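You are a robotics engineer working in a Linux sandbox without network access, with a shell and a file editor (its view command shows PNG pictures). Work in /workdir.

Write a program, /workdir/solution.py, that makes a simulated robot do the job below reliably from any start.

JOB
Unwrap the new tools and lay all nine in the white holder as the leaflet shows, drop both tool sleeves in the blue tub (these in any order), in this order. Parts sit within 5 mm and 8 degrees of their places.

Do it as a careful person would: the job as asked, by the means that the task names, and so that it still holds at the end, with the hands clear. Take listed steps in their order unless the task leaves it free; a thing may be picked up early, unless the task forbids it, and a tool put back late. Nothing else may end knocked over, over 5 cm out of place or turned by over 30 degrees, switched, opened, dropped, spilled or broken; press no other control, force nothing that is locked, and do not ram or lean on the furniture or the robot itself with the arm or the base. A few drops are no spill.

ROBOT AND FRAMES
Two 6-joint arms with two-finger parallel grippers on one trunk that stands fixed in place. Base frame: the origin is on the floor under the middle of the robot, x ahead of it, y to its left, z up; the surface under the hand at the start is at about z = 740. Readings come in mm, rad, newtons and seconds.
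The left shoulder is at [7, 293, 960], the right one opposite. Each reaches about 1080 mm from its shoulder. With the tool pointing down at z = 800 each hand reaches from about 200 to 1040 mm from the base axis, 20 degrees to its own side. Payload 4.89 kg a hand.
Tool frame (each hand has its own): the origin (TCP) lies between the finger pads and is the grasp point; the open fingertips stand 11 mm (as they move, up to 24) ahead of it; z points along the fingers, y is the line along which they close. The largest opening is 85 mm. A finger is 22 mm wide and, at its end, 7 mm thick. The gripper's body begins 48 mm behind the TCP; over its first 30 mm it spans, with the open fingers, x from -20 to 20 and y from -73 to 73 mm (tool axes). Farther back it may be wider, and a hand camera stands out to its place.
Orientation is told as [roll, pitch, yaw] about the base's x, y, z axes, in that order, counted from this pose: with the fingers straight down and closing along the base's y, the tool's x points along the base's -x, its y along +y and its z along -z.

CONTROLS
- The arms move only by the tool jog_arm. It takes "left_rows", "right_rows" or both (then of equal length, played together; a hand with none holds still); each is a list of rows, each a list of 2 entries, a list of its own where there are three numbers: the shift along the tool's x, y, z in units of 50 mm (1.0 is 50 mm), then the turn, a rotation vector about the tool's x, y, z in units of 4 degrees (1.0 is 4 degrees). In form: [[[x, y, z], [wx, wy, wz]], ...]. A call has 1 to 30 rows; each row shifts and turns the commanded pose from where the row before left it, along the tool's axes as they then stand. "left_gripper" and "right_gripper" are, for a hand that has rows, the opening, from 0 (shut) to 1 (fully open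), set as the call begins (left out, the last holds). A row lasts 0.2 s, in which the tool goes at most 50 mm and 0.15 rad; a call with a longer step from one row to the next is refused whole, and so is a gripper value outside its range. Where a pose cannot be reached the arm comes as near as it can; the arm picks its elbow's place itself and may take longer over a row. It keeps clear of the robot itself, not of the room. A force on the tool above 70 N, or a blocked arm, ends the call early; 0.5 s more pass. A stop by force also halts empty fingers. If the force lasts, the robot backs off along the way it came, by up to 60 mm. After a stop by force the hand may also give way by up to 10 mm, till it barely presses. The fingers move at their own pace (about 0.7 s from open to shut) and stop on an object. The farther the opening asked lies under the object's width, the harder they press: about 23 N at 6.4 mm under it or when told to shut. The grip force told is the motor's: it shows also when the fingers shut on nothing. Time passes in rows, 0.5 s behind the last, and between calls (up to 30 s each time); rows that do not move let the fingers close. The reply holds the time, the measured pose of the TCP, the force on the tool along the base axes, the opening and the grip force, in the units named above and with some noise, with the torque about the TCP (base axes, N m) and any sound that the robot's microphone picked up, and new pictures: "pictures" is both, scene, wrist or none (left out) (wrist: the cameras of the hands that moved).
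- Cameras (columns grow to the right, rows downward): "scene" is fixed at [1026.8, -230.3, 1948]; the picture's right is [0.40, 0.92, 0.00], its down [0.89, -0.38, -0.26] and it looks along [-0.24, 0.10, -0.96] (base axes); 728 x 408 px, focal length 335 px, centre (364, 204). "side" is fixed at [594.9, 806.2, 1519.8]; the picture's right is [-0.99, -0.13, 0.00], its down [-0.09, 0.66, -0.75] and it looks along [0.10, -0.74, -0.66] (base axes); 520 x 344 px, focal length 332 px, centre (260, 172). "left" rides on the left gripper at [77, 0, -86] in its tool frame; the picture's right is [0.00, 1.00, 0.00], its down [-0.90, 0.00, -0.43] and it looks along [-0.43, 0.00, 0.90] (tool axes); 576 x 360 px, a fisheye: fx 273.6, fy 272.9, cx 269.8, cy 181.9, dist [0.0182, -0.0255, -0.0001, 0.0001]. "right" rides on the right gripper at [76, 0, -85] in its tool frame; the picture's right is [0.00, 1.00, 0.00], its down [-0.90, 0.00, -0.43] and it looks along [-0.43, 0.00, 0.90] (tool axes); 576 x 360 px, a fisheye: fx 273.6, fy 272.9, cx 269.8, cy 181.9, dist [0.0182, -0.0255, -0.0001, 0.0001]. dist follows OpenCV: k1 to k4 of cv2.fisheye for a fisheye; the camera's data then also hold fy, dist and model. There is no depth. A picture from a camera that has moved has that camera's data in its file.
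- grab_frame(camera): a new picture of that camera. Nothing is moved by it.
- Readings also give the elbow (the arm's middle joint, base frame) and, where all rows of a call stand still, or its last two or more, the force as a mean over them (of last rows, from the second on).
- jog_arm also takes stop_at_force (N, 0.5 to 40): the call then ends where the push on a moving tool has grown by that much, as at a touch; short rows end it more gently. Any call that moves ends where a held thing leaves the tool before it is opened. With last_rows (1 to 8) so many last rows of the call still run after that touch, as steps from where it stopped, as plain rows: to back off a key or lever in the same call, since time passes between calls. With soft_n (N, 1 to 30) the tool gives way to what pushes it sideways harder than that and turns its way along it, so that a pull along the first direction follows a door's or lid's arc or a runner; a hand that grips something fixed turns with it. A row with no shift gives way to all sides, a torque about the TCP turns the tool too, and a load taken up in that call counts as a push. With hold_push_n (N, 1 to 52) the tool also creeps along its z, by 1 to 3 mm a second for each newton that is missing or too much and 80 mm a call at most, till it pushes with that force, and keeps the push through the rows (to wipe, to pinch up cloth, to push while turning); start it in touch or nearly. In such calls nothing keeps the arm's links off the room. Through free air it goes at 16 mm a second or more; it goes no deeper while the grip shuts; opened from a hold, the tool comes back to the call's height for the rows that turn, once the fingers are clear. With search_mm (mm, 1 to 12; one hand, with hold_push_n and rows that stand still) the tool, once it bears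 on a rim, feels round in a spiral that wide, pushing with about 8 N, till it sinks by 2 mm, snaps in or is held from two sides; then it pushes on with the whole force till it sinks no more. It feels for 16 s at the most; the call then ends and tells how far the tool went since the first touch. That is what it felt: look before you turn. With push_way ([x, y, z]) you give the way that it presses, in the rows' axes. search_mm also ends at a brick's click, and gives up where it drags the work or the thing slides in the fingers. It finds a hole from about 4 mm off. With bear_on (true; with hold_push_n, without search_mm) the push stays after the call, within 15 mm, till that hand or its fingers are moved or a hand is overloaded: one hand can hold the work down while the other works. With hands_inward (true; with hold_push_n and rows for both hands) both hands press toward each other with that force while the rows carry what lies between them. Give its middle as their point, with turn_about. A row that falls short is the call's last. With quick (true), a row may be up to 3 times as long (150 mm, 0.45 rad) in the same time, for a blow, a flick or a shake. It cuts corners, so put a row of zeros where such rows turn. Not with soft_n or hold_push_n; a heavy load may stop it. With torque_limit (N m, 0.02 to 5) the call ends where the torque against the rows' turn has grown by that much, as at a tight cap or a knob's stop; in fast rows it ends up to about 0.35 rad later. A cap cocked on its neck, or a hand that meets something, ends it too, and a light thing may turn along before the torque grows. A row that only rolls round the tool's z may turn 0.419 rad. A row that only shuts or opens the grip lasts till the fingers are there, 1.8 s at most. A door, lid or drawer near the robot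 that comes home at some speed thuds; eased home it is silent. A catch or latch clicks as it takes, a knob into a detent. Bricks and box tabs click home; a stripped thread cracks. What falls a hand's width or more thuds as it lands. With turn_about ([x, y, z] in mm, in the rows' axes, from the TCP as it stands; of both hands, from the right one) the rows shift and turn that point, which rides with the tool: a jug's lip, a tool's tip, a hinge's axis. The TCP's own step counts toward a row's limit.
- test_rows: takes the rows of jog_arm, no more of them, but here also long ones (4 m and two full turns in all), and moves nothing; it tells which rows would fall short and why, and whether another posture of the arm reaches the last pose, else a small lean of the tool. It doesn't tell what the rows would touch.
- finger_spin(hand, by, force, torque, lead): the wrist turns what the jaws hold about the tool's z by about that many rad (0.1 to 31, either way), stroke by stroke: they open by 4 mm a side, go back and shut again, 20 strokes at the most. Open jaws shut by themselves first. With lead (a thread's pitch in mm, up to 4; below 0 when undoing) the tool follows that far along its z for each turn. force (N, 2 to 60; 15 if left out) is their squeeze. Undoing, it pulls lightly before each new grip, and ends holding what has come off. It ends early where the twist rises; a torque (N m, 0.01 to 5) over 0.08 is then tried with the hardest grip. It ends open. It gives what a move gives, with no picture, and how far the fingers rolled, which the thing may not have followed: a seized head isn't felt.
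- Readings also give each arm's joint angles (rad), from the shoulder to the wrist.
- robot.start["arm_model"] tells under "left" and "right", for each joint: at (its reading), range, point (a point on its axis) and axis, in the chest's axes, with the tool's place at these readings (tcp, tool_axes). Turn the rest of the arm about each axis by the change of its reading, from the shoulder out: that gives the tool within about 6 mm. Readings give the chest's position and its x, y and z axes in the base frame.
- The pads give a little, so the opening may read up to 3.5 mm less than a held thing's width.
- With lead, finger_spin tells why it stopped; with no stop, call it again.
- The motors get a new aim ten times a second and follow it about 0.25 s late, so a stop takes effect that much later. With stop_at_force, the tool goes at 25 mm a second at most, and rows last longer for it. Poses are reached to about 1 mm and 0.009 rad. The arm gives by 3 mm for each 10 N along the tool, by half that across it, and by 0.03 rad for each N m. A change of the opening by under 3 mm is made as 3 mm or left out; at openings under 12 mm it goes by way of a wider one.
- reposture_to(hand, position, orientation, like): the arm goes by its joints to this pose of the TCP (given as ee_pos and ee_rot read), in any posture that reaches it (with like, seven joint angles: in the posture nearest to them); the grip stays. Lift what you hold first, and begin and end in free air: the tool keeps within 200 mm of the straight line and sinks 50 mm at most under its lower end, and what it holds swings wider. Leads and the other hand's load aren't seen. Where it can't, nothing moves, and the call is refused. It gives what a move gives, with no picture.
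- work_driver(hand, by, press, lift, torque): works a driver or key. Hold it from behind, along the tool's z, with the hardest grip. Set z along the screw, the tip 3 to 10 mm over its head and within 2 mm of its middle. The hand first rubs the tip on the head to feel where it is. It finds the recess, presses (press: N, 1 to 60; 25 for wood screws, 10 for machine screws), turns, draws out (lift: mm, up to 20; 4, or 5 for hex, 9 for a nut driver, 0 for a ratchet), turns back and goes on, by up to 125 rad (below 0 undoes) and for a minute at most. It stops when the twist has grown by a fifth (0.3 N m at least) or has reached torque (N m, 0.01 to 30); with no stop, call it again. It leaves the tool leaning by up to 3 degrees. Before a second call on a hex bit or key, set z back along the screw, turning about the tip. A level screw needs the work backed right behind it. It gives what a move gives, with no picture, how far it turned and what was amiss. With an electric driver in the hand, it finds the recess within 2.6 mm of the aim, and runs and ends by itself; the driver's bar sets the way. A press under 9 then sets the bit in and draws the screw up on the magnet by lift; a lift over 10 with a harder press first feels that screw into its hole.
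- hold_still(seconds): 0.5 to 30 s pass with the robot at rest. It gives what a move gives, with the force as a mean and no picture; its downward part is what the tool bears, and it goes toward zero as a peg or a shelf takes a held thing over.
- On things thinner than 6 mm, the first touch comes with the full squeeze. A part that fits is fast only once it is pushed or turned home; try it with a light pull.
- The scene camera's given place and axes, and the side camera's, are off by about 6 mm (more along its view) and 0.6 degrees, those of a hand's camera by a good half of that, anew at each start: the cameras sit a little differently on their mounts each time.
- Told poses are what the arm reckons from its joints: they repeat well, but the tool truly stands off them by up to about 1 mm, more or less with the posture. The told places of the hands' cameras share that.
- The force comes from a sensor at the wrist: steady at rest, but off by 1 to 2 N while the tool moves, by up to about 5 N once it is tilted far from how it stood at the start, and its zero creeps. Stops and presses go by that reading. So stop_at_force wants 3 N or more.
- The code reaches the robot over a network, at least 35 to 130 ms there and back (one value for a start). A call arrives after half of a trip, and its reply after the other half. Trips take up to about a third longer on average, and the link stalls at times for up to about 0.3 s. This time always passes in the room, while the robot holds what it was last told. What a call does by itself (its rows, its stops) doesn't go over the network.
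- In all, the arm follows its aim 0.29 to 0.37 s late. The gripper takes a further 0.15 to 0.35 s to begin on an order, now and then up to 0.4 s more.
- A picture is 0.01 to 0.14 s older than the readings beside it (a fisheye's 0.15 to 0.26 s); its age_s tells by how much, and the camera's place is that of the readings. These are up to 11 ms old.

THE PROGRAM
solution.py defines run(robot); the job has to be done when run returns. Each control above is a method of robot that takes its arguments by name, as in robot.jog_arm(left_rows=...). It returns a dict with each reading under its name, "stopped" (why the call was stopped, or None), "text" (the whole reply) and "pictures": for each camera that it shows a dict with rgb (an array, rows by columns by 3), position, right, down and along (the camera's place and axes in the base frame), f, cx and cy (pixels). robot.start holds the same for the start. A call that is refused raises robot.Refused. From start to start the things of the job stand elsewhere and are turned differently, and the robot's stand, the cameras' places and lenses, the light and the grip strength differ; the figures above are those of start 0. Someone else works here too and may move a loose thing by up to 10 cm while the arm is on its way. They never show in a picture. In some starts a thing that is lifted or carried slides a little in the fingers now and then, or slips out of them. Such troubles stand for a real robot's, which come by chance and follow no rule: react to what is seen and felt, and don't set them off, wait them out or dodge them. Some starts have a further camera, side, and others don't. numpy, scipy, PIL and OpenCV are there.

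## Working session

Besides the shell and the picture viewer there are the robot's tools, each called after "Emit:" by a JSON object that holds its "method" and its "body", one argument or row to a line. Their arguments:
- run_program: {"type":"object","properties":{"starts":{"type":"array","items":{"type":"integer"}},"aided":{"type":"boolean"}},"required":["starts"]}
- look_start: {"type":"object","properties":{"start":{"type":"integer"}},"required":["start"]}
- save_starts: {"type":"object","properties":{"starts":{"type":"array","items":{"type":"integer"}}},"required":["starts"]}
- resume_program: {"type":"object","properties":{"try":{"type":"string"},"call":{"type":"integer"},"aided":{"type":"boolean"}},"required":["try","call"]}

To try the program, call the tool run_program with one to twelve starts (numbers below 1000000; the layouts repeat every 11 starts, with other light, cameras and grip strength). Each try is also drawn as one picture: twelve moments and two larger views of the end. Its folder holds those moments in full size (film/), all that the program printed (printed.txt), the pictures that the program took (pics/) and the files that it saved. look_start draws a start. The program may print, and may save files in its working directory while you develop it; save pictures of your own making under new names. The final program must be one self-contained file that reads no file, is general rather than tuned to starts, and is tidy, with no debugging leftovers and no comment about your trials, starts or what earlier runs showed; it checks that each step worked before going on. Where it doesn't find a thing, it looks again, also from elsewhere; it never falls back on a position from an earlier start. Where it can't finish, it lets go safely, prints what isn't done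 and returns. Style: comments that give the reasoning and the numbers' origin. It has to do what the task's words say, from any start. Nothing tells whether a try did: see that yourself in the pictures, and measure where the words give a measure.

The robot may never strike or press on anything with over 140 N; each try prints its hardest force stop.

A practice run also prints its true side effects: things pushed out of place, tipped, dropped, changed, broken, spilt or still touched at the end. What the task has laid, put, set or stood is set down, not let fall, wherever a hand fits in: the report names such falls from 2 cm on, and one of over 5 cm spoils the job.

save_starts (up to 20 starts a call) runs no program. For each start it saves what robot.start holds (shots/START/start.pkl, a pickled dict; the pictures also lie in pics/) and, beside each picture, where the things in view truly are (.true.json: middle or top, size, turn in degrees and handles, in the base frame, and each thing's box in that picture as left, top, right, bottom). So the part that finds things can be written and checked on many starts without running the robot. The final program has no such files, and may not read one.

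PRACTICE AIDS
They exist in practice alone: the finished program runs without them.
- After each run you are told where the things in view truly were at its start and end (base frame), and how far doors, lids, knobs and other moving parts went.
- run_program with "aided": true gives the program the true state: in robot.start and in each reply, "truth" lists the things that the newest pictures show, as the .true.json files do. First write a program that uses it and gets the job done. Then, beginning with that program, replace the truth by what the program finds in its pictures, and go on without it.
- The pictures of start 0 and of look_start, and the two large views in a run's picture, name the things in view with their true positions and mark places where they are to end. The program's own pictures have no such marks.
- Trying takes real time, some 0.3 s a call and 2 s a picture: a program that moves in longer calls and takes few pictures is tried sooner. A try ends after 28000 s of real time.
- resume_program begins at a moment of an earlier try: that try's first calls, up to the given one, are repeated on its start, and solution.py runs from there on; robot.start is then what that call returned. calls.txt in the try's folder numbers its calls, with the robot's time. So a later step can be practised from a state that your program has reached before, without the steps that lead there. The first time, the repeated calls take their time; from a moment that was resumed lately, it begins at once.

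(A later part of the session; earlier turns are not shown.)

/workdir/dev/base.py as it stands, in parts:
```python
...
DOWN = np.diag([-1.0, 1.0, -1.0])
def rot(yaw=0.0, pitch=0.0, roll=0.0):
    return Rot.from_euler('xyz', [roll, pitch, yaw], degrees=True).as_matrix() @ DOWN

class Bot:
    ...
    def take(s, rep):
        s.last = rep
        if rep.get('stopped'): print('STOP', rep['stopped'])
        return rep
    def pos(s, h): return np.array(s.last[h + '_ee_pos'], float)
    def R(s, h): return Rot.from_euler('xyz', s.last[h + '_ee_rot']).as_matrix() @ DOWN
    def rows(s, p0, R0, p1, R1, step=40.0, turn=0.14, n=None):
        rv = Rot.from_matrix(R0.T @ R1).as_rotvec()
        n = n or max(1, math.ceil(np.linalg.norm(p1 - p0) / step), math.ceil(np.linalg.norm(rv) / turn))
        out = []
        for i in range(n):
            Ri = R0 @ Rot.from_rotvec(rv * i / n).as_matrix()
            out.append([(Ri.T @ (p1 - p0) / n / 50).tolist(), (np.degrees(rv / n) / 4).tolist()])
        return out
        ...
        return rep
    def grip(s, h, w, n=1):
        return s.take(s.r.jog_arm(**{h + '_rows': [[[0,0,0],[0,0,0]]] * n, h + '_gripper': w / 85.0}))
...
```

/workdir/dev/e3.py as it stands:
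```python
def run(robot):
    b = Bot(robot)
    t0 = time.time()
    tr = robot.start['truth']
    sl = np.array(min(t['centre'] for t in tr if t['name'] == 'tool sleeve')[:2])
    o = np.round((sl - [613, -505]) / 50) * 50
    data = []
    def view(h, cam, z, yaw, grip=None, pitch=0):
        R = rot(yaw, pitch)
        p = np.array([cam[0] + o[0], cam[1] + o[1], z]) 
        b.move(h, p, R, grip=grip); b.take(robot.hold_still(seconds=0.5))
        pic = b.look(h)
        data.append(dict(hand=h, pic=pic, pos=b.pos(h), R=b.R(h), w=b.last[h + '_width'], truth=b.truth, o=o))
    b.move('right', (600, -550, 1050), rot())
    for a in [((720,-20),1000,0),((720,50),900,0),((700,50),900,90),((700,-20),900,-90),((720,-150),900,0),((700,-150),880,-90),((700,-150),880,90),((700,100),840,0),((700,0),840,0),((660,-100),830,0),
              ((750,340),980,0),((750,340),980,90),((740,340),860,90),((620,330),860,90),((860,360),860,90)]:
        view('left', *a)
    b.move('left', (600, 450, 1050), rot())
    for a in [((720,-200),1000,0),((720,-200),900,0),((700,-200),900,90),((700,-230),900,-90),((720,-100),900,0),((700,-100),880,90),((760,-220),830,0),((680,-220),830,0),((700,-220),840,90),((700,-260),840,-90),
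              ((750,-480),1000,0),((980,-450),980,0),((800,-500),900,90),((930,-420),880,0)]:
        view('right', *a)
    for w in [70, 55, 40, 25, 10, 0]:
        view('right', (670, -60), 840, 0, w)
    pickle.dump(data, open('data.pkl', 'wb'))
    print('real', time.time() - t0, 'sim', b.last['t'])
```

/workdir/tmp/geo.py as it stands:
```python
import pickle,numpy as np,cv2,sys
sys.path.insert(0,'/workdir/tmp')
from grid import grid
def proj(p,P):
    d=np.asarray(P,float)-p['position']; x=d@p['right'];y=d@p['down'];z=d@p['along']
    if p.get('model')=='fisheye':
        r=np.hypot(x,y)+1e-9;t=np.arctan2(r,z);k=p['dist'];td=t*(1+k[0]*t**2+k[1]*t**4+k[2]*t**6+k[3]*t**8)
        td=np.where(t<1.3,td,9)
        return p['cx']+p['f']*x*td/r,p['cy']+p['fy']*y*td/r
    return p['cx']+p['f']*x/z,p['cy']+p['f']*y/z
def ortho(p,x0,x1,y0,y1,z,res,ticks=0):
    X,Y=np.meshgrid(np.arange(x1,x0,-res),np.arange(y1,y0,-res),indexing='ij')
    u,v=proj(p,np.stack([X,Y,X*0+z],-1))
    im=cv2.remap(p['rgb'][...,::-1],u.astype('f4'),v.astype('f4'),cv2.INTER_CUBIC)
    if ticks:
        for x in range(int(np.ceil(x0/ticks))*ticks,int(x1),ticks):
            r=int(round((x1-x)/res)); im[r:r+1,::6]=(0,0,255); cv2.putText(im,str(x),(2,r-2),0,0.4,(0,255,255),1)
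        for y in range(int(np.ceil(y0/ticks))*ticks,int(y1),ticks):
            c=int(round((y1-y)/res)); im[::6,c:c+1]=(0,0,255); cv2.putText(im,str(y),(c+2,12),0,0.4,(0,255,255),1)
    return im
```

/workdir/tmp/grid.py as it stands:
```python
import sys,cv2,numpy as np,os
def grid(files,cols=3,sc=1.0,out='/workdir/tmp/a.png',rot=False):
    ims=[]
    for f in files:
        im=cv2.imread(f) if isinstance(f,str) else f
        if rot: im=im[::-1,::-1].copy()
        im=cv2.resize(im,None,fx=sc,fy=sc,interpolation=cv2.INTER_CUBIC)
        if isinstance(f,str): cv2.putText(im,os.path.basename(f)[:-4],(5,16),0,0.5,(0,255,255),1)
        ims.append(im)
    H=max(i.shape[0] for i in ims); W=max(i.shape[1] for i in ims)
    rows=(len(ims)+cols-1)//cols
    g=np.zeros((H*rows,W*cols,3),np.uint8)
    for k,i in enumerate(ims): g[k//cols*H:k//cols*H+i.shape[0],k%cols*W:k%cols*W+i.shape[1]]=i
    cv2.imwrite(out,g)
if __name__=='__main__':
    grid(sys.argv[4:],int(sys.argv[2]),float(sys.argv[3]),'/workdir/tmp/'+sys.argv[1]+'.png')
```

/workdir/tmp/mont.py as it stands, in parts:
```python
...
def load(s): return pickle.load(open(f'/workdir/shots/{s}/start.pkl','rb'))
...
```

View /workdir/tmp/a.png

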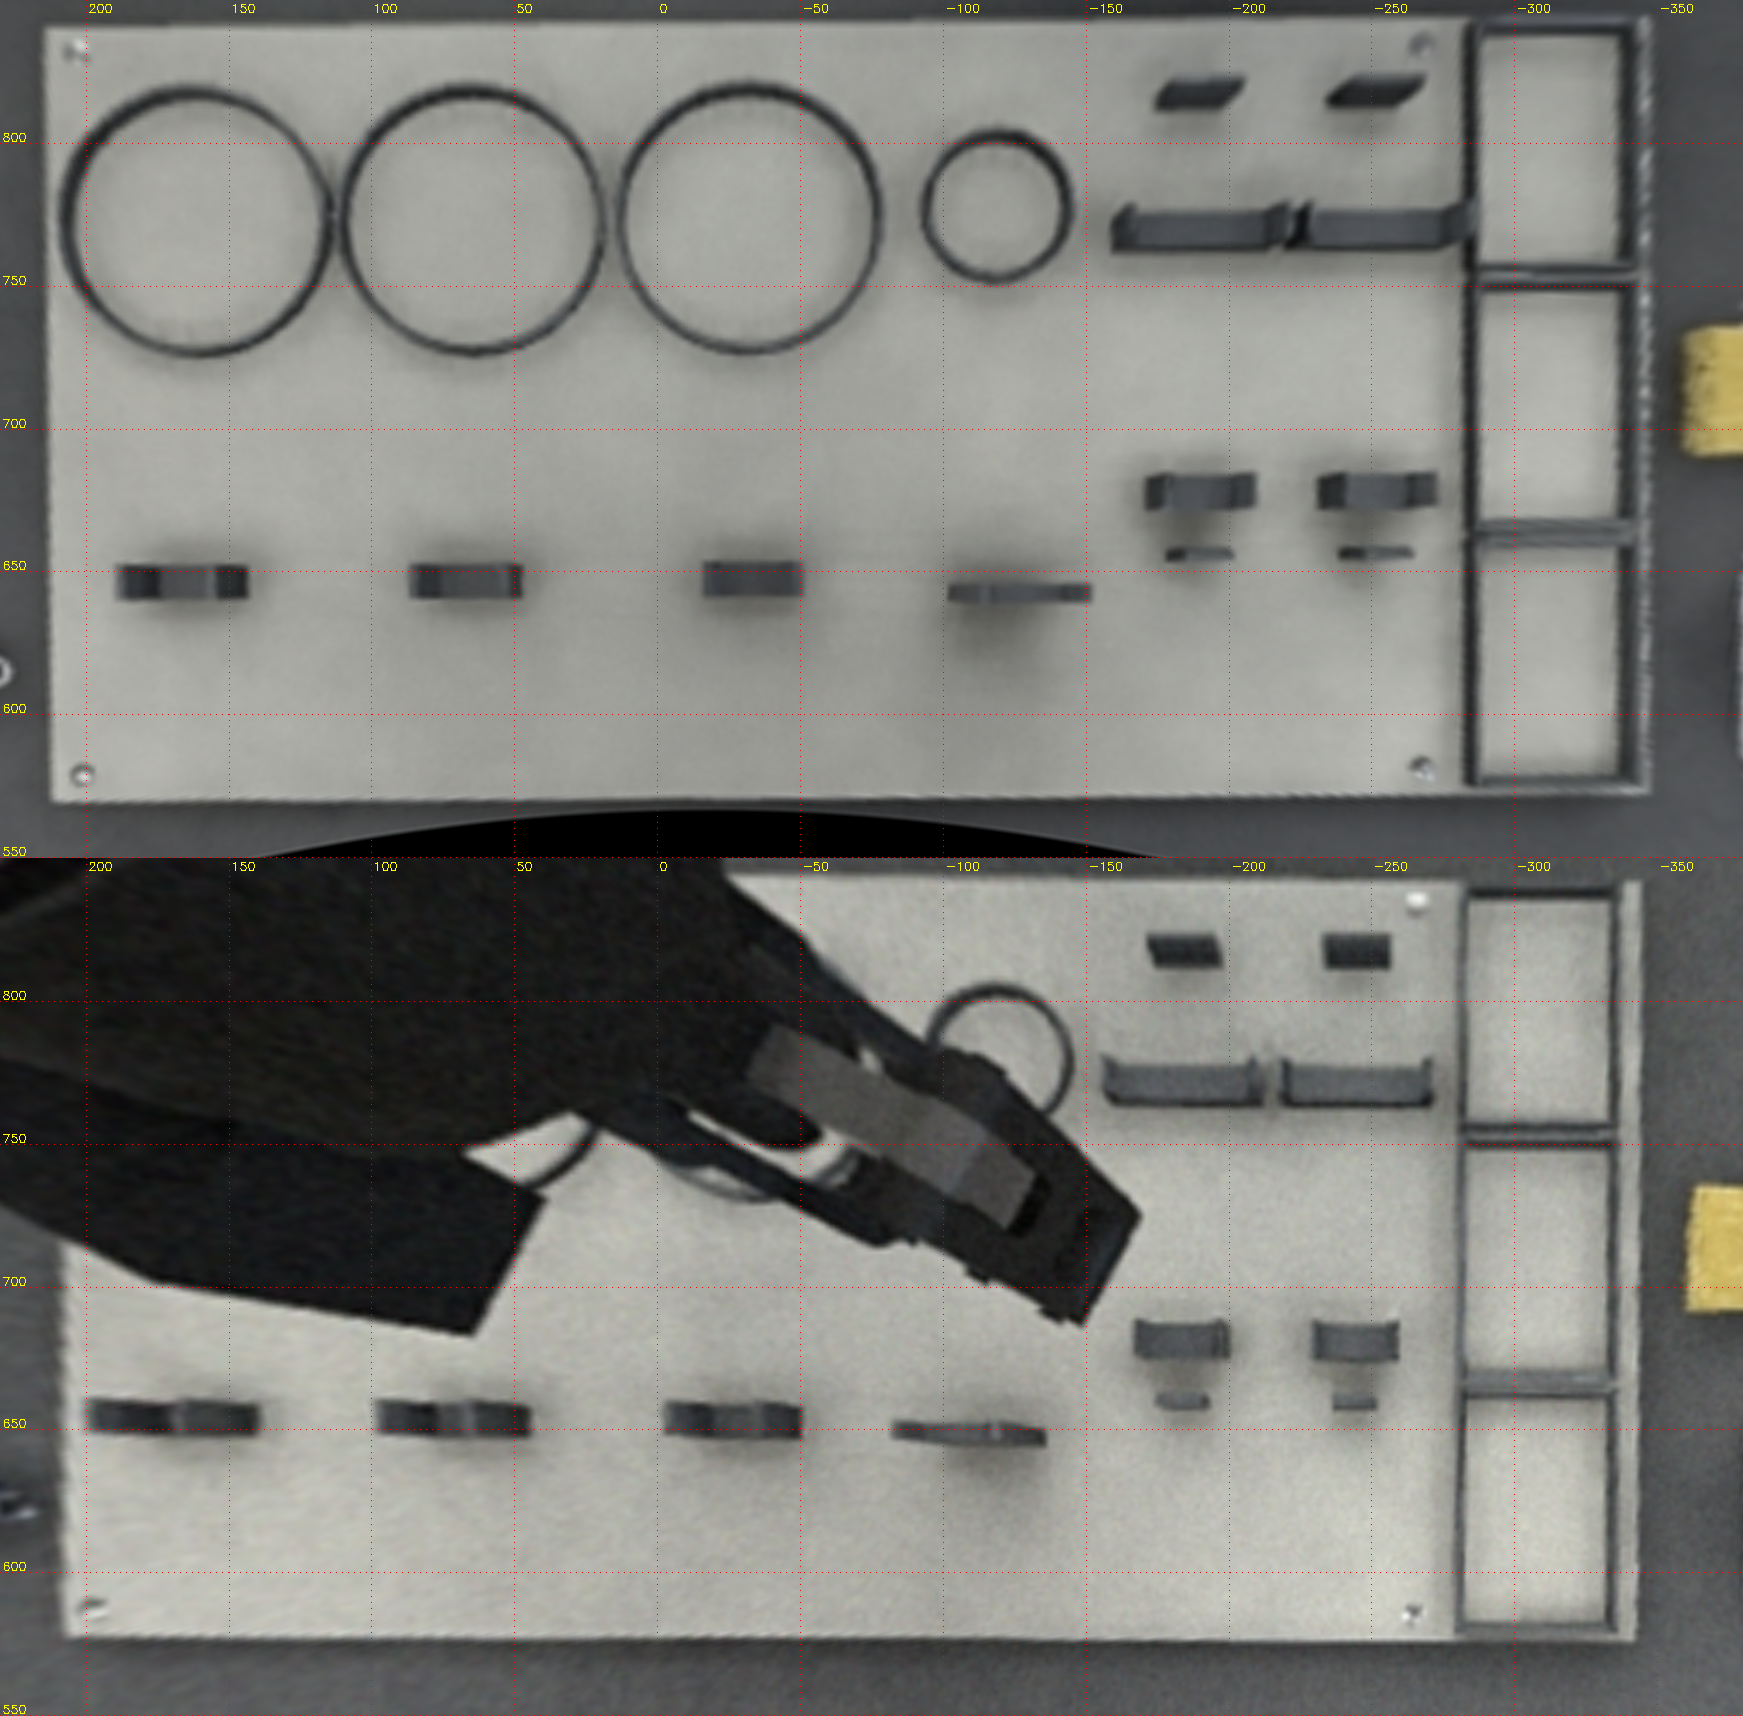

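```bash
cd /workdir; rm -f runs/005_*/data.pkl; python3 - <<'E'
s=open('dev/base.py').read()
a=s.index("    def rows("); b=s.index("    def grip(")
s=s[:a]+'''    def eul(s, h):
        e = np.degrees(s.last[h + '_ee_rot']); j = s.last[h + '_joint angles']
        guess = math.degrees(j[6] - j[0]) * (1 if h == 'left' else -1)
        e[2] = guess + (e[2] - guess + 180) % 360 - 180
        return e
    def move(s, h, p=None, R=None, grip=None, step=40.0, turn=8.0, **kw):
        p0 = s.pos(h); e0 = s.eul(h)
        p = p0 if p is None else np.array(p, float)
        e = e0 if R is None else np.array(R, float)
        n = max(1, math.ceil(np.linalg.norm(p - p0) / step), math.ceil(np.linalg.norm(e - e0) / turn))
        Rs = [Rot.from_euler('xyz', e0 + (e - e0) * i / n, degrees=True).as_matrix() @ DOWN for i in range(n + 1)]
        rows = [[(A.T @ (p - p0) / n / 50).tolist(), (np.degrees(Rot.from_matrix(A.T @ B).as_rotvec()) / 4).tolist()] for A, B in zip(Rs, Rs[1:])]
        for i in range(0, len(rows), 30):
            a = {h + '_rows': rows[i:i + 30]}
            if grip is not None: a[h + '_gripper'] = grip / 85.0
            rep = s.take(s.r.jog_arm(**a, **kw))
            if rep['stopped']: break
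        return rep
'''+s[b:]
s=s.replace("    return Rot.from_euler('xyz', [roll, pitch, yaw], degrees=True).as_matrix() @ DOWN","    return np.array([roll, pitch, yaw], float)")
open('dev/base.py','w').write(s)
s=open('dev/e3.py').read()
s=s.replace("        data.append(","        if np.linalg.norm(b.pos(h)-p)>3 or abs(b.eul(h)[2]-yaw)>2: print('off',h,cam,yaw,b.pos(h),b.eul(h))\n        if yaw and len(data)%5==2: print(h,yaw,b.last[h+'_joint angles'])\n        data.append(")
s=s.replace("((930,-420),880,0)]:","((930,-420),880,0),((640,-100),830,90,None,-25),((620,-120),815,0,None,-40),((660,-200),815,0,None,-40),((660,-230),830,90,None,-35)]:")
s=s.replace("(670, -60), 840, 0, w","(680, 20), 850, 0, w")
open('dev/e3.py','w').write(s)
E
cat dev/base.py dev/e3.py > solution.py; grep -h "joint angles" runs/00[34]*/printed.txt | head -3
```

```text
left_joint angles: [0.394, 0.824, 0.0, 1.159, 1.977, 1.574, -1.176]
right_joint angles: [-0.335, 0.072, 0.0, 1.642, 1.716, 1.569, -0.335]
```

Emit:
{"method": "run_program", "body": {
  "starts": [0,5,8],
  "aided": true
}}

```text
start 0: the program ran to its end; ended at 162 s after 119 calls; force stops 0; side effects: none; picture: runs/006_start0/film.png
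truly, at the start (base frame, mm): blue-handled pot brush middle [620.0, 331.0, 754.0], turned 87.0 degrees; green-handled pot brush middle [740.0, 350.0, 754.0], turned 90.0 degrees; orange-handled pot brush middle [881.0, 369.0, 754.0], turned 84.0 degrees; gravy ladle middle [613.0, -492.0, 746.0], turned 90.0 degrees; cream basting brush middle [709.0, -440.0, 746.0], turned 89.0 degrees; red basting brush middle [785.0, -510.0, 746.0], turned 84.0 degrees; teal vegetable brush middle [941.0, -345.0, 752.0], turned 175.0 degrees; teal vegetable brush middle [895.0, -474.0, 752.0], turned -117.0 degrees; teal vegetable brush middle [1063.0, -536.0, 752.0], turned 40.0 degrees; tool sleeve middle [613.0, -505.0, 746.0]; blue tub middle [1054.0, -187.0, 777.0], turned -163.0 degrees; tool sleeve middle [713.0, -474.0, 746.0]
truly, at the end (base frame, mm): blue-handled pot brush middle [620.0, 331.0, 754.0], turned 87.0 degrees; green-handled pot brush middle [740.0, 350.0, 754.0], turned 90.0 degrees; orange-handled pot brush middle [881.0, 369.0, 754.0], turned 84.0 degrees; gravy ladle middle [613.0, -492.0, 746.0], turned 90.0 degrees; cream basting brush middle [709.0, -440.0, 746.0], turned 89.0 degrees; red basting brush middle [785.0, -510.0, 746.0], turned 84.0 degrees; teal vegetable brush middle [941.0, -345.0, 752.0], turned 175.0 degrees; teal vegetable brush middle [895.0, -474.0, 752.0], turned -117.0 degrees; teal vegetable brush middle [1063.0, -536.0, 752.0], turned 40.0 degrees; tool sleeve middle [613.0, -505.0, 746.0]; blue tub middle [1054.0, -187.0, 777.0], turned -163.0 degrees; tool sleeve middle [713.0, -474.0, 746.0]; tool row leaflet middle [1059.0, 211.0, 873.0], turned -94.0 degrees
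left 90 [0.342, 0.674, 0.0, 1.29, 1.963, 1.571, 1.906]
left 90 [-0.079, 0.6, 0.0, 1.529, 2.128, 1.576, 1.494]
right 90 [0.131, 0.532, 0.0, 1.527, 2.063, 1.573, -1.442]
off right (980, -450) 0 [ 942.7 -454.1  982.2] [-0.17188734 -0.11459156 -0.05729578]
right 90 [-0.288, 0.686, 0.0, 1.267, 1.953, 1.573, -1.859]
right 90 [-0.141, 0.543, 0.0, 1.847, 2.292, 0.962, -1.738]
real 121.86404228210449 sim 161.7

start 5: the program ran to its end; ended at 153 s after 119 calls; force stops 0; side effects: none; picture: runs/006_start5/film.png
truly, at the start (base frame, mm): blue-handled pot brush middle [609.0, 498.0, 754.0], turned 94.0 degrees; green-handled pot brush middle [734.0, 533.0, 754.0], turned 98.0 degrees; orange-handled pot brush middle [849.0, 514.0, 754.0], turned 92.0 degrees; gravy ladle middle [613.0, -342.0, 746.0], turned 90.0 degrees; cream basting brush middle [744.0, -458.0, 746.0], turned -170.0 degrees; red basting brush middle [785.0, -307.0, 746.0], turned 100.0 degrees; teal vegetable brush middle [937.0, -293.0, 752.0], turned -7.0 degrees; teal vegetable brush middle [885.0, -462.0, 752.0], turned -179.0 degrees; teal vegetable brush middle [968.0, -370.0, 752.0], turned 175.0 degrees; tool sleeve middle [613.0, -355.0, 746.0]; blue tub middle [1081.0, -132.0, 777.0], turned 160.0 degrees; tool sleeve middle [713.0, -324.0, 745.0]
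truly, at the end (base frame, mm): blue-handled pot brush middle [609.0, 498.0, 754.0], turned 94.0 degrees; green-handled pot brush middle [734.0, 533.0, 754.0], turned 98.0 degrees; orange-handled pot brush middle [849.0, 514.0, 754.0], turned 92.0 degrees; gravy ladle middle [613.0, -342.0, 746.0], turned 90.0 degrees; cream basting brush middle [744.0, -458.0, 746.0], turned -170.0 degrees; red basting brush middle [785.0, -307.0, 746.0], turned 100.0 degrees; teal vegetable brush middle [937.0, -293.0, 752.0], turned -7.0 degrees; teal vegetable brush middle [885.0, -462.0, 752.0], turned -179.0 degrees; teal vegetable brush middle [968.0, -370.0, 752.0], turned 175.0 degrees; tool sleeve middle [613.0, -355.0, 746.0]; blue tub middle [1081.0, -132.0, 777.0], turned 160.0 degrees; tool sleeve middle [713.0, -324.0, 745.0]; tool row leaflet middle [1034.0, 362.0, 873.0], turned -94.0 degrees
left 90 [0.131, 0.536, 0.0, 1.522, 2.058, 1.571, 1.703]
left 90 [-0.302, 0.597, 0.0, 1.538, 2.129, 1.567, 1.265]
right 90 [0.342, 0.674, 0.0, 1.292, 1.965, 1.569, -1.225]
off right (980, -450) 0 [ 936.3 -306.4  982.2] [ 0.17188734 -0.11459156  0.        ]
right 90 [-0.087, 0.681, 0.0, 1.278, 1.96, 1.569, -1.653]
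right 90 [0.108, 0.625, 0.0, 1.759, 2.461, 0.96, -1.438]
real 117.32738137245178 sim 152.5

start 8: the program ran to its end; ended at 154 s after 119 calls; force stops 0; side effects: none; picture: runs/006_start8/film.png
truly, at the start (base frame, mm): blue-handled pot brush middle [557.0, 397.0, 754.0], turned 101.0 degrees; green-handled pot brush middle [687.0, 375.0, 754.0], turned 83.0 degrees; orange-handled pot brush middle [799.0, 414.0, 754.0], turned 92.0 degrees; gravy ladle middle [563.0, -443.0, 746.0], turned 90.0 degrees; cream basting brush middle [946.0, -402.0, 746.0], turned -84.0 degrees; red basting brush middle [694.0, -563.0, 746.0], turned 16.0 degrees; teal vegetable brush middle [746.0, -372.0, 752.0], turned 176.0 degrees; teal vegetable brush middle [824.0, -467.0, 752.0], turned 26.0 degrees; teal vegetable brush middle [940.0, -554.0, 752.0], turned 54.0 degrees; tool sleeve middle [563.0, -455.0, 746.0]; blue tub middle [890.0, -165.0, 777.0], turned -93.0 degrees; tool sleeve middle [663.0, -425.0, 745.0]; tea towel middle [841.0, -718.0, 760.0], its own corners [[954.0, -793.0, 769.0], [954.0, -644.0, 745.0], [740.0, -644.0, 745.0], [732.0, -789.0, 764.0]], 25% lying open
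truly, at the end (base frame, mm): blue-handled pot brush middle [557.0, 397.0, 754.0], turned 101.0 degrees; green-handled pot brush middle [687.0, 375.0, 754.0], turned 83.0 degrees; orange-handled pot brush middle [799.0, 414.0, 754.0], turned 92.0 degrees; cream basting brush middle [946.0, -402.0, 746.0], turned -84.0 degrees; red basting brush middle [694.0, -563.0, 746.0], turned 16.0 degrees; teal vegetable brush middle [746.0, -372.0, 752.0], turned 176.0 degrees; teal vegetable brush middle [824.0, -467.0, 752.0], turned 26.0 degrees; teal vegetable brush middle [940.0, -554.0, 752.0], turned 54.0 degrees; tool sleeve middle [563.0, -455.0, 746.0]; blue tub middle [890.0, -165.0, 777.0], turned -93.0 degrees; tool sleeve middle [663.0, -425.0, 745.0]; tool row leaflet middle [970.0, 231.0, 873.0], turned -93.0 degrees
left 90 [0.297, 0.525, 0.0, 1.539, 2.065, 1.571, 1.868]
off left (750, 340) 0 [702.9 390.1 978.6] [-0.11459156 -0.11459156 -0.40107046]
left 90 [-0.168, 0.492, 0.0, 1.712, 2.199, 1.569, 1.398]
right 90 [0.22, 0.475, 0.0, 1.618, 2.093, 1.569, -1.351]
right 90 [-0.239, 0.564, 0.0, 1.477, 2.04, 1.567, -1.801]
right 90 [-0.059, 0.48, 0.0, 1.981, 2.423, 0.96, -1.644]
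real 116.95911478996277 sim 153.4
```

```bash
cd /workdir
cat > tmp/cal.py <<'E'
from geo import *
from scipy.spatial.transform import Rotation as Rot
from scipy.optimize import least_squares
from scipy.ndimage import map_coordinates
def corr(p,c):
    A=np.stack([p['right'],p['down'],p['along']],1); A=Rot.from_matrix(A).as_matrix()
    q=dict(p); q['position']=p['position']+A@c[:3]; B=A@Rot.from_rotvec(c[3:]/100).as_matrix()
    q['right'],q['down'],q['along']=B.T; return q
names='rx r0y r1y r2y R rz sx sy sR sz py0 py1 px0 px3 px1 px2 pz ex0 ex1 ey0 ey1 ez'.split()
M0=dict(rx=68,r0y=228,r1y=130,r2y=33,R=46,rz=751,sx=72,sy=-53,sR=25,sz=751,py0=-217,py1=-271,px0=-131,px3=131,px1=-44,px2=44,pz=752,ex0=-136,ex1=136,ey0=-279,ey1=279,ez=748)
def model(m):
    P=[];N=[];K=[]
    a=np.radians(np.arange(0,360,10)); 
    for i in range(4):
        x,y,R,z=(m['rx'],m[f'r{i}y'],m['R'],m['rz']) if i<3 else (m['sx'],m['sy'],m['sR'],m['sz'])
        b=a[np.abs(np.sin(a))<0.88] if i<3 else a[::2]
        P+=[np.c_[x+R*np.cos(b),y+R*np.sin(b),b*0+z]];N+=[np.c_[np.cos(b),np.sin(b),b*0]];K+=[b*0]
    t=np.array([-115,-100,-85,-70,-25,-10,10,25,100,110,120.])
    P+=[np.c_[t,t*0+m['py0'],t*0+m['pz']]];N+=[np.c_[t*0,t*0+1,t*0]];K+=[t*0]
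    t=np.array([-234,-244,-254.])
    for k in ('px1','px2'):
        P+=[np.c_[t*0+m[k],t,t*0+m['pz']]];N+=[np.c_[t*0+1,t*0,t*0]];K+=[t*0]
    t=np.arange(-180,251,20.)
    for k,s in (('ex0',-1),('ex1',1)):
        P+=[np.c_[t*0+m[k],t,t*0+m['ez']]];N+=[np.c_[t*0+s,t*0,t*0]];K+=[t*0+1]
    t=np.arange(-110,111,20.)
    P+=[np.c_[t,t*0+m['ey1'],t*0+m['ez']]];N+=[np.c_[t*0,t*0+1,t*0]];K+=[t*0+1]
    return np.vstack(P),np.vstack(N),np.concatenate(K)
def world(P,h):
    c,s=np.cos(h[2]/100),np.sin(h[2]/100); return P@np.array([[c,s,0],[-s,c,0],[0,0,1]])+[h[0],h[1],0]
def uv(p,P): return np.stack(proj(p,P),-1)
def measure(d,p,P,N,K,W):
    g=d['g']; T=np.cross(N,[0,0,1]); u=uv(p,P); t=uv(p,P+T)-u; n=np.c_[t[:,1],-t[:,0]]; n/=np.linalg.norm(n,axis=1)[:,None]+1e-9
    sc=((uv(p,P+N)-u)*n).sum(1); n*=np.sign(sc)[:,None]; sc=abs(sc)
    s=np.linspace(-1,1,61); L=W*sc+2+4*273/np.linalg.norm(P-p['position'],axis=1)
    Q=u[:,None]+n[:,None]*(s[None]*L[:,None])[...,None]
    I=map_coordinates(g,[Q[...,1],Q[...,0]],order=1,cval=-999)
    ok=(I.min(1)>0)&(map_coordinates(d['free'],[Q[...,1],Q[...,0]],order=0).min(1)>0)
    off=np.zeros(len(P))
    for i in np.nonzero(ok)[0]:
        f=I[i]; a,b=f[:5].mean(),f[-5:].mean()
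        if K[i]==0:
            bg=np.linspace(a,b,61); lo=(f/bg).min()
            if lo>0.7 or min(a,b)<0.7*max(a,b): ok[i]=False; continue
            w=np.clip((0.82-f/bg)/0.2,0,1); off[i]=(w*s).sum()/w.sum()*L[i]
        else:
            if b>0.7*a or ((p['position']-P[i])@N[i])>-5: ok[i]=False; continue
            w=np.clip(((f-b)/(a-b)-0.3)/0.4,0,1); off[i]=(w.mean()*2-1)*L[i]*61/60
    return ok,u+n*off[:,None],n
def prep(D):
    for d in D:
        d['g']=cv2.GaussianBlur(d['pic']['rgb'].astype('f4').mean(2),(0,0),0.6)
        f=np.ones((360,576),'u1'); f[215:,:200]=0; f[215:,340:]=0; f[325:]=0
        yy,xx=np.mgrid[:360,:576]; f[np.hypot(xx-d['pic']['cx'],yy-d['pic']['cy'])<0]=0; f[np.hypot(xx-d['pic']['cx'],yy-d['pic']['cy'])>270]=0; d['free']=f
if __name__=='__main__':
  out={}
  for st in (0,5,8):
    D=pickle.load(open(f'/workdir/runs/006_start{st}/data.pkl','rb')); prep(D)
    V=[D[i] for i in list(range(10))+list(range(15,25))+[29,30,31,32]]
    free=[k for k in names if k not in('ez','ex0','ey1','ey0','py1','px0','px3')]
    x=np.r_[707+D[0]['o'][0],-65+D[0]['o'][1],0,np.zeros(12),[M0[k] for k in free]]
    def un(x):
        m=dict(M0); m.update(zip(free,x[15:])); m['ex0']=-m['ex1']; return m
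    for it,W in enumerate([8,6,4,3,2,2]):
        P,N,K=model(un(x)); Pw=world(P,x); Nw=world(N,[0,0,x[2]])
        cam=lambda x,d: corr(d['pic'],x[3:9] if d['hand']=='left' else x[9:15])
        obs=[measure(d,cam(x,d),Pw,Nw,K,W) for d in V]
        x0=x.copy()
        def res(x):
            Pw=world(model(un(x))[0],x)
            return np.concatenate([((uv(cam(x,d),Pw[ok])-q[ok])*n[ok]).sum(1) for d,(ok,q,n) in zip(V,obs)]+[x[3:15]*0.1,(x[15:]-x0[15:])*(3 if it<2 else 0.01)])
        r=least_squares(res,x,loss='soft_l1',f_scale=0.5,max_nfev=15); x=r.x
    print(st,len(r.fun),'med',np.median(abs(r.fun)).round(2),x[:15].round(2)); print({k:round(float(v),1) for k,v in un(x).items()})
    out[st]=x[:15]
  pickle.dump(out,open('/workdir/tmp/cal.pkl','wb'))
E
cd tmp; time python3 cal.py
```

```text
0 1731 med 0.3 [ 7.0502e+02 -6.2810e+01  3.1000e-01  4.4000e-01  6.8000e-01 -1.8700e+00
  5.5000e-01  4.0000e-02  4.6000e-01 -6.7000e-01 -2.0000e+00 -9.2300e+00
 -1.0000e-01  4.3000e-01 -8.9000e-01]
{'rx': 65.3, 'r0y': 223.8, 'r1y': 127.7, 'r2y': 31.6, 'R': 45.1, 'rz': 752.0, 'sx': 69.4, 'sy': -54.6, 'sR': 24.6, 'sz': 751.5, 'py0': -218.3, 'py1': -271.0, 'px0': -131.0, 'px3': 131.0, 'px1': -44.6, 'px2': 44.1, 'pz': 751.5, 'ex0': -136.3, 'ex1': 136.3, 'ey0': -279.0, 'ey1': 279.0, 'ez': 748.0}
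5 1684 med 0.31 [ 7.0526e+02  8.6180e+01 -3.9000e-01  1.2700e+00  2.0100e+00 -1.3600e+00
 -2.7000e-01  8.1000e-01  2.3000e-01  1.3100e+00 -3.3200e+00  8.7000e-01
 -1.0500e+00  3.1000e-01  3.1000e-01]
{'rx': 64.9, 'r0y': 224.1, 'r1y': 128.4, 'r2y': 32.6, 'R': 45.0, 'rz': 752.0, 'sx': 68.9, 'sy': -53.4, 'sR': 24.5, 'sz': 751.5, 'py0': -216.9, 'py1': -271.0, 'px0': -131.0, 'px3': 131.0, 'px1': -45.8, 'px2': 43.0, 'pz': 752.3, 'ex0': -136.2, 'ex1': 136.2, 'ey0': -279.0, 'ey1': 279.0, 'ez': 748.0}
8 1685 med 0.27 [ 6.5465e+02 -1.3940e+01  3.2000e-01  1.6000e-01 -2.5800e+00  6.6000e-01
 -6.7000e-01  2.9000e-01 -6.0000e-02  2.3000e+00 -9.7000e-01 -2.3000e-01
  8.0000e-02  3.3000e-01 -1.7000e-01]
{'rx': 65.3, 'r0y': 224.5, 'r1y': 128.6, 'r2y': 32.7, 'R': 45.0, 'rz': 751.3, 'sx': 69.3, 'sy': -53.2, 'sR': 24.5, 'sz': 751.1, 'py0': -216.6, 'py1': -271.0, 'px0': -131.0, 'px3': 131.0, 'px1': -44.6, 'px2': 44.3, 'pz': 751.0, 'ex0': -135.8, 'ex1': 135.8, 'ey0': -279.0, 'ey1': 279.0, 'ez': 748.0}
real	0m12.674s
user	0m20.268s
sys	0m0.229s
```

```bash
cd /workdir/tmp; cat > v1.py <<'E'
from cal import *
C=pickle.load(open('cal.pkl','rb'))
def get(st):
    D=pickle.load(open(f'/workdir/runs/006_start{st}/data.pkl','rb')); x=C[st]
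    for d in D: d['c']=corr(d['pic'],x[3:9] if d['hand']=='left' else x[9:15])
    return D,x
def plane(p,x,ax,val,a0,a1,b0,b1,res,tick=10):
    # ax=2: rows x (down), cols y ; ax=0: rows z, cols y ; ax=1 rows z, cols x
    A,B=np.meshgrid(np.arange(a1,a0,-res),np.arange(b1,b0,-res),indexing='ij'); V=A*0+val
    P=np.stack({2:[A,B,V],0:[V,B,A],1:[B,V,A]}[ax],-1)
    u,v=proj(p,world(P,x) if x is not None else P); im=cv2.remap(p['rgb'][...,::-1],u.astype('f4'),v.astype('f4'),cv2.INTER_CUBIC)
    im=(255*(im/255.)**0.75).astype('u1')
    for t in range(int(np.ceil(a0/tick))*tick,int(a1),tick):
        r=int(round((a1-t)/res)); im[r:r+1,::5]=(0,0,255); cv2.putText(im,str(t),(2,r-2),0,0.4,(255,0,0),1)
    for t in range(int(np.ceil(b0/tick))*tick,int(b1),tick):
        c=int(round((b1-t)/res)); im[::5,c:c+1]=(0,0,255); cv2.putText(im,str(t),(c+2,12),0,0.4,(255,0,0),1)
    return im
if __name__=='__main__':
    D,x=get(5)
    for i,d in enumerate(D): print(i,(d['c']['position']-[x[0],x[1],0]).round(),end='; ')
    a=plane(D[21]['c'],x,2,748,35,140,-280,-20,0.16)
    b=plane(D[22]['c'],x,2,748,-138,-10,-280,-20,0.16)
    cv2.imwrite('a.png',np.vstack([a,b]))
E
python3 v1.py
```

```text
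0 [ -60.   45. 1088.]; 1 [-61. 115. 988.]; 2 [ -6.  38. 988.]; 3 [ -3. 119. 988.]; 4 [-60. -85. 988.]; 5 [ -3. -10. 968.]; 6 [  -6. -162.  968.]; 7 [-80. 164. 928.]; 8 [-81.  66. 928.]; 9 [-120.  -35.  918.]; 10 [ -32.  404. 1069.]; 11 [  44.  328. 1069.]; 12 [ 33. 329. 948.]; 13 [-85. 318. 948.]; 14 [154. 348. 949.]; 15 [ -66. -136. 1083.]; 16 [ -66. -135.  985.]; 17 [  -8. -216.  984.]; 18 [ -5. -87. 983.]; 19 [-65. -35. 983.]; 20 [  -7. -116.  964.]; 21 [ -26. -155.  914.]; 22 [-106. -155.  914.]; 23 [  -8. -236.  923.]; 24 [  -6. -116.  923.]; 25 [ -37. -416. 1083.]; 26 [ 151. -392. 1066.]; 27 [  92. -516.  984.]; 28 [ 144. -355.  964.]; 29 [ -68. -144.  871.]; 30 [-201.  -55.  829.]; 31 [-162. -135.  828.]; 32 [ -48. -280.  853.]; 33 [-105.   84.  934.]; 34 [-105.   85.  934.]; 35 [-106.   86.  934.]; 36 [-106.   84.  934.]; 37 [-105.   84.  934.]; 38 [-106.   86.  934.]; 
```

View /workdir/tmp/a.png

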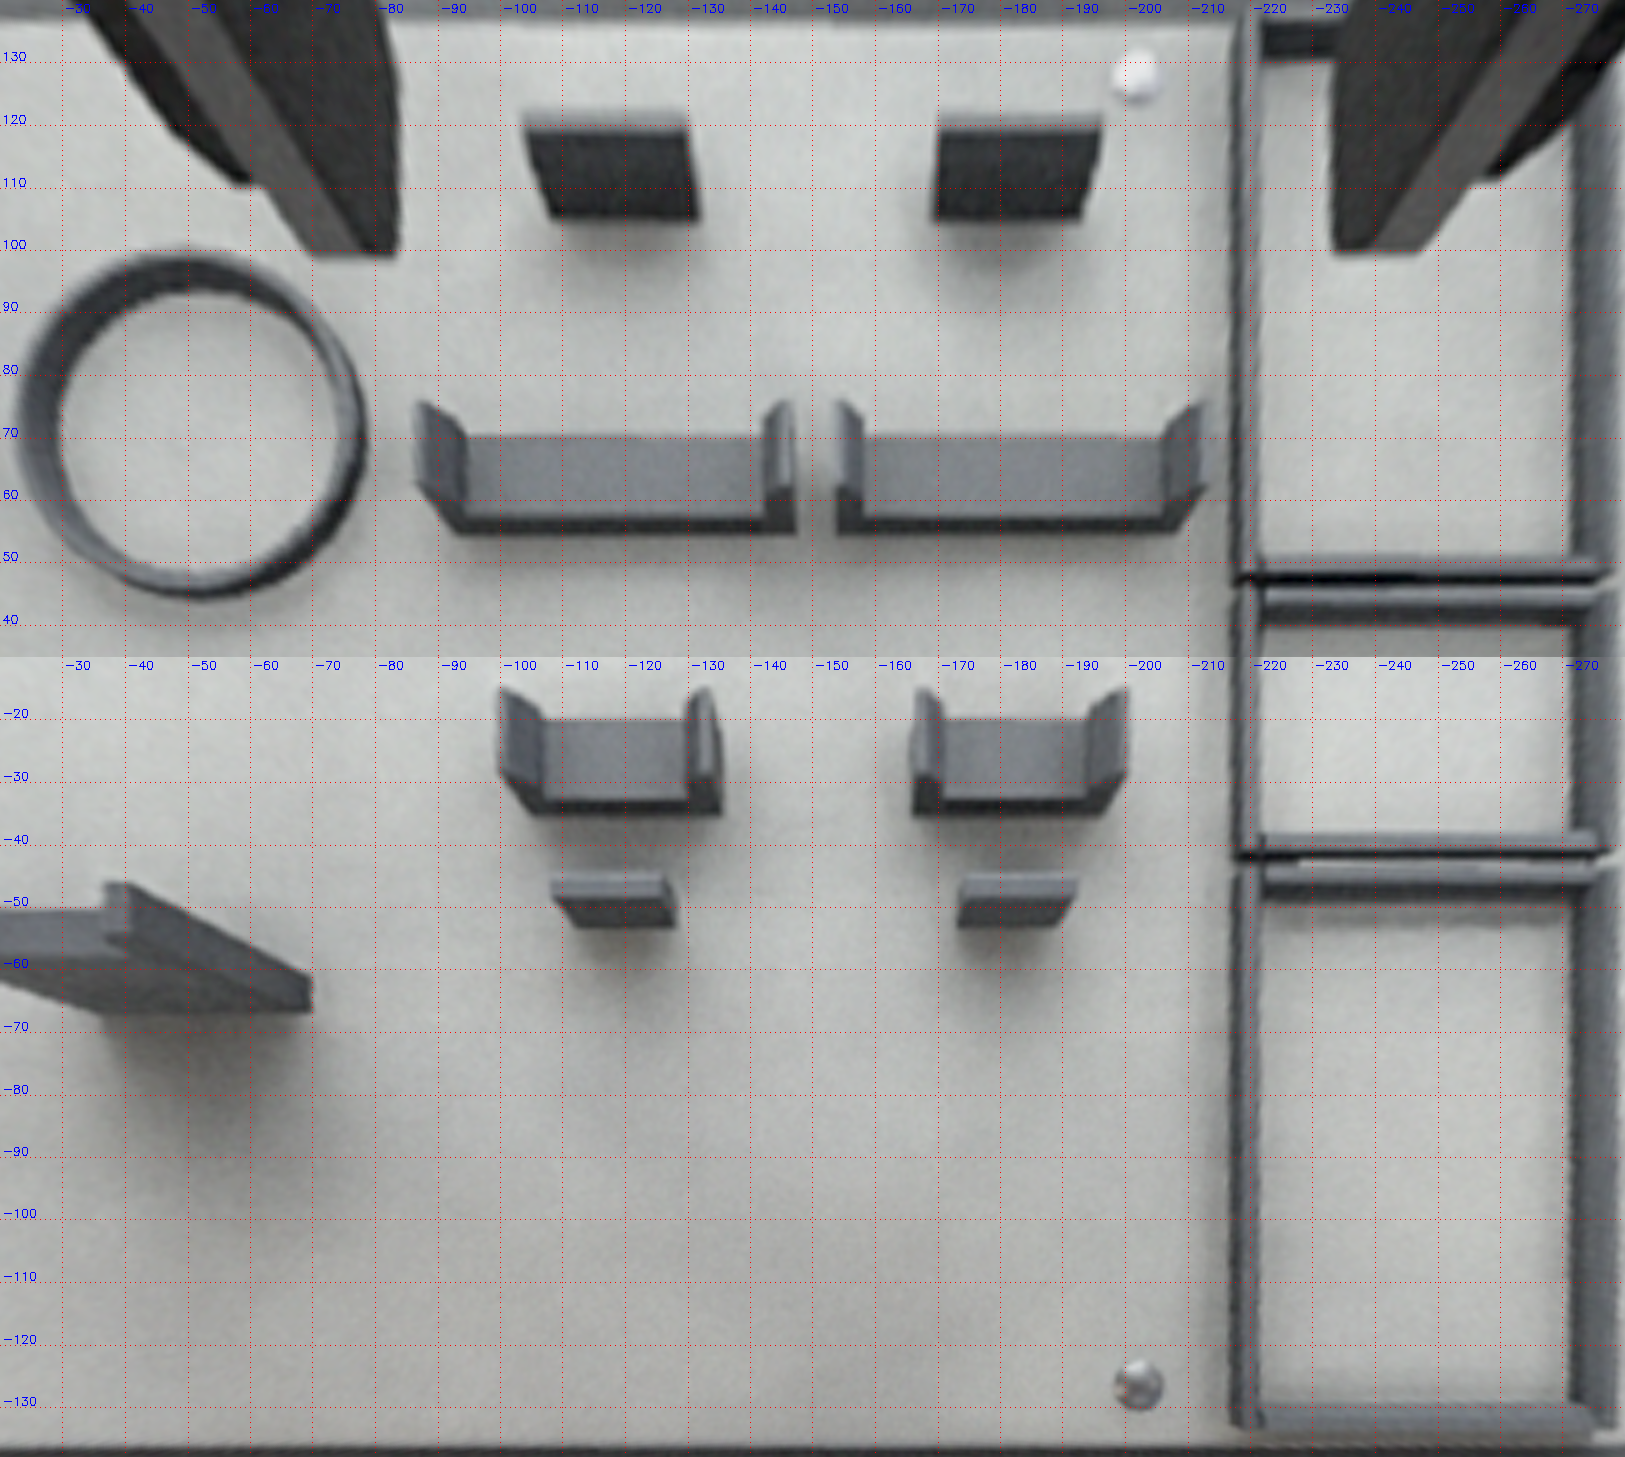

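```bash
cd /workdir/tmp; cat > v2.py <<'E'
from v1 import *
D,x=get(5)
a=plane(D[7]['c'],x,2,748,-80,-35,100,260,0.16)
b=plane(D[30]['c'],x,0,-67,742,805,-100,60,0.16)
c=plane(D[30]['c'],x,0,-63,742,785,0,160,0.16)
d=plane(D[31]['c'],x,0,-35.3,742,775,-220,-60,0.16,5)
cv2.imwrite('a.png',np.vstack([a,b,c,d]))
ims=[]
def tr(D,n,k=0):
    return [t for d in D for t in d['truth'] if n in t['name']][k]
for n,i,z in [('green',12,757),('blue-h',13,757),('orange',14,757),('red',27,748)]:
    t=tr(D,n); h=[t['centre'][0],t['centre'][1],np.radians(t['yaw'])*100]; print(t)
    ims.append(np.rot90(plane(D[i]['c'],h,2,z,-112,112,-45,45,0.25),-1))
grid(ims,2,1,'b.png')
E
python3 v2.py
```

```text
{'name': 'green-handled pot brush', 'centre': [734.0, 533.0, 754.0], 'size': [205.0, 80.0, 33.0], 'yaw': 98.0, 'tilt': 4, 'foot_top_z': [732.0, 777.0]}
{'name': 'blue-handled pot brush', 'centre': [609.0, 498.0, 754.0], 'size': [205.0, 80.0, 33.0], 'yaw': 94.0, 'tilt': 4, 'foot_top_z': [732.0, 777.0]}
{'name': 'orange-handled pot brush', 'centre': [849.0, 514.0, 754.0], 'size': [205.0, 80.0, 33.0], 'yaw': 92.0, 'tilt': 4, 'foot_top_z': [732.0, 777.0]}
{'name': 'red basting brush', 'centre': [785.0, -307.0, 746.0], 'size': [147.0, 43.0, 12.0], 'yaw': 100.0, 'tilt': 0, 'foot_top_z': [740.0, 752.0]}
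```

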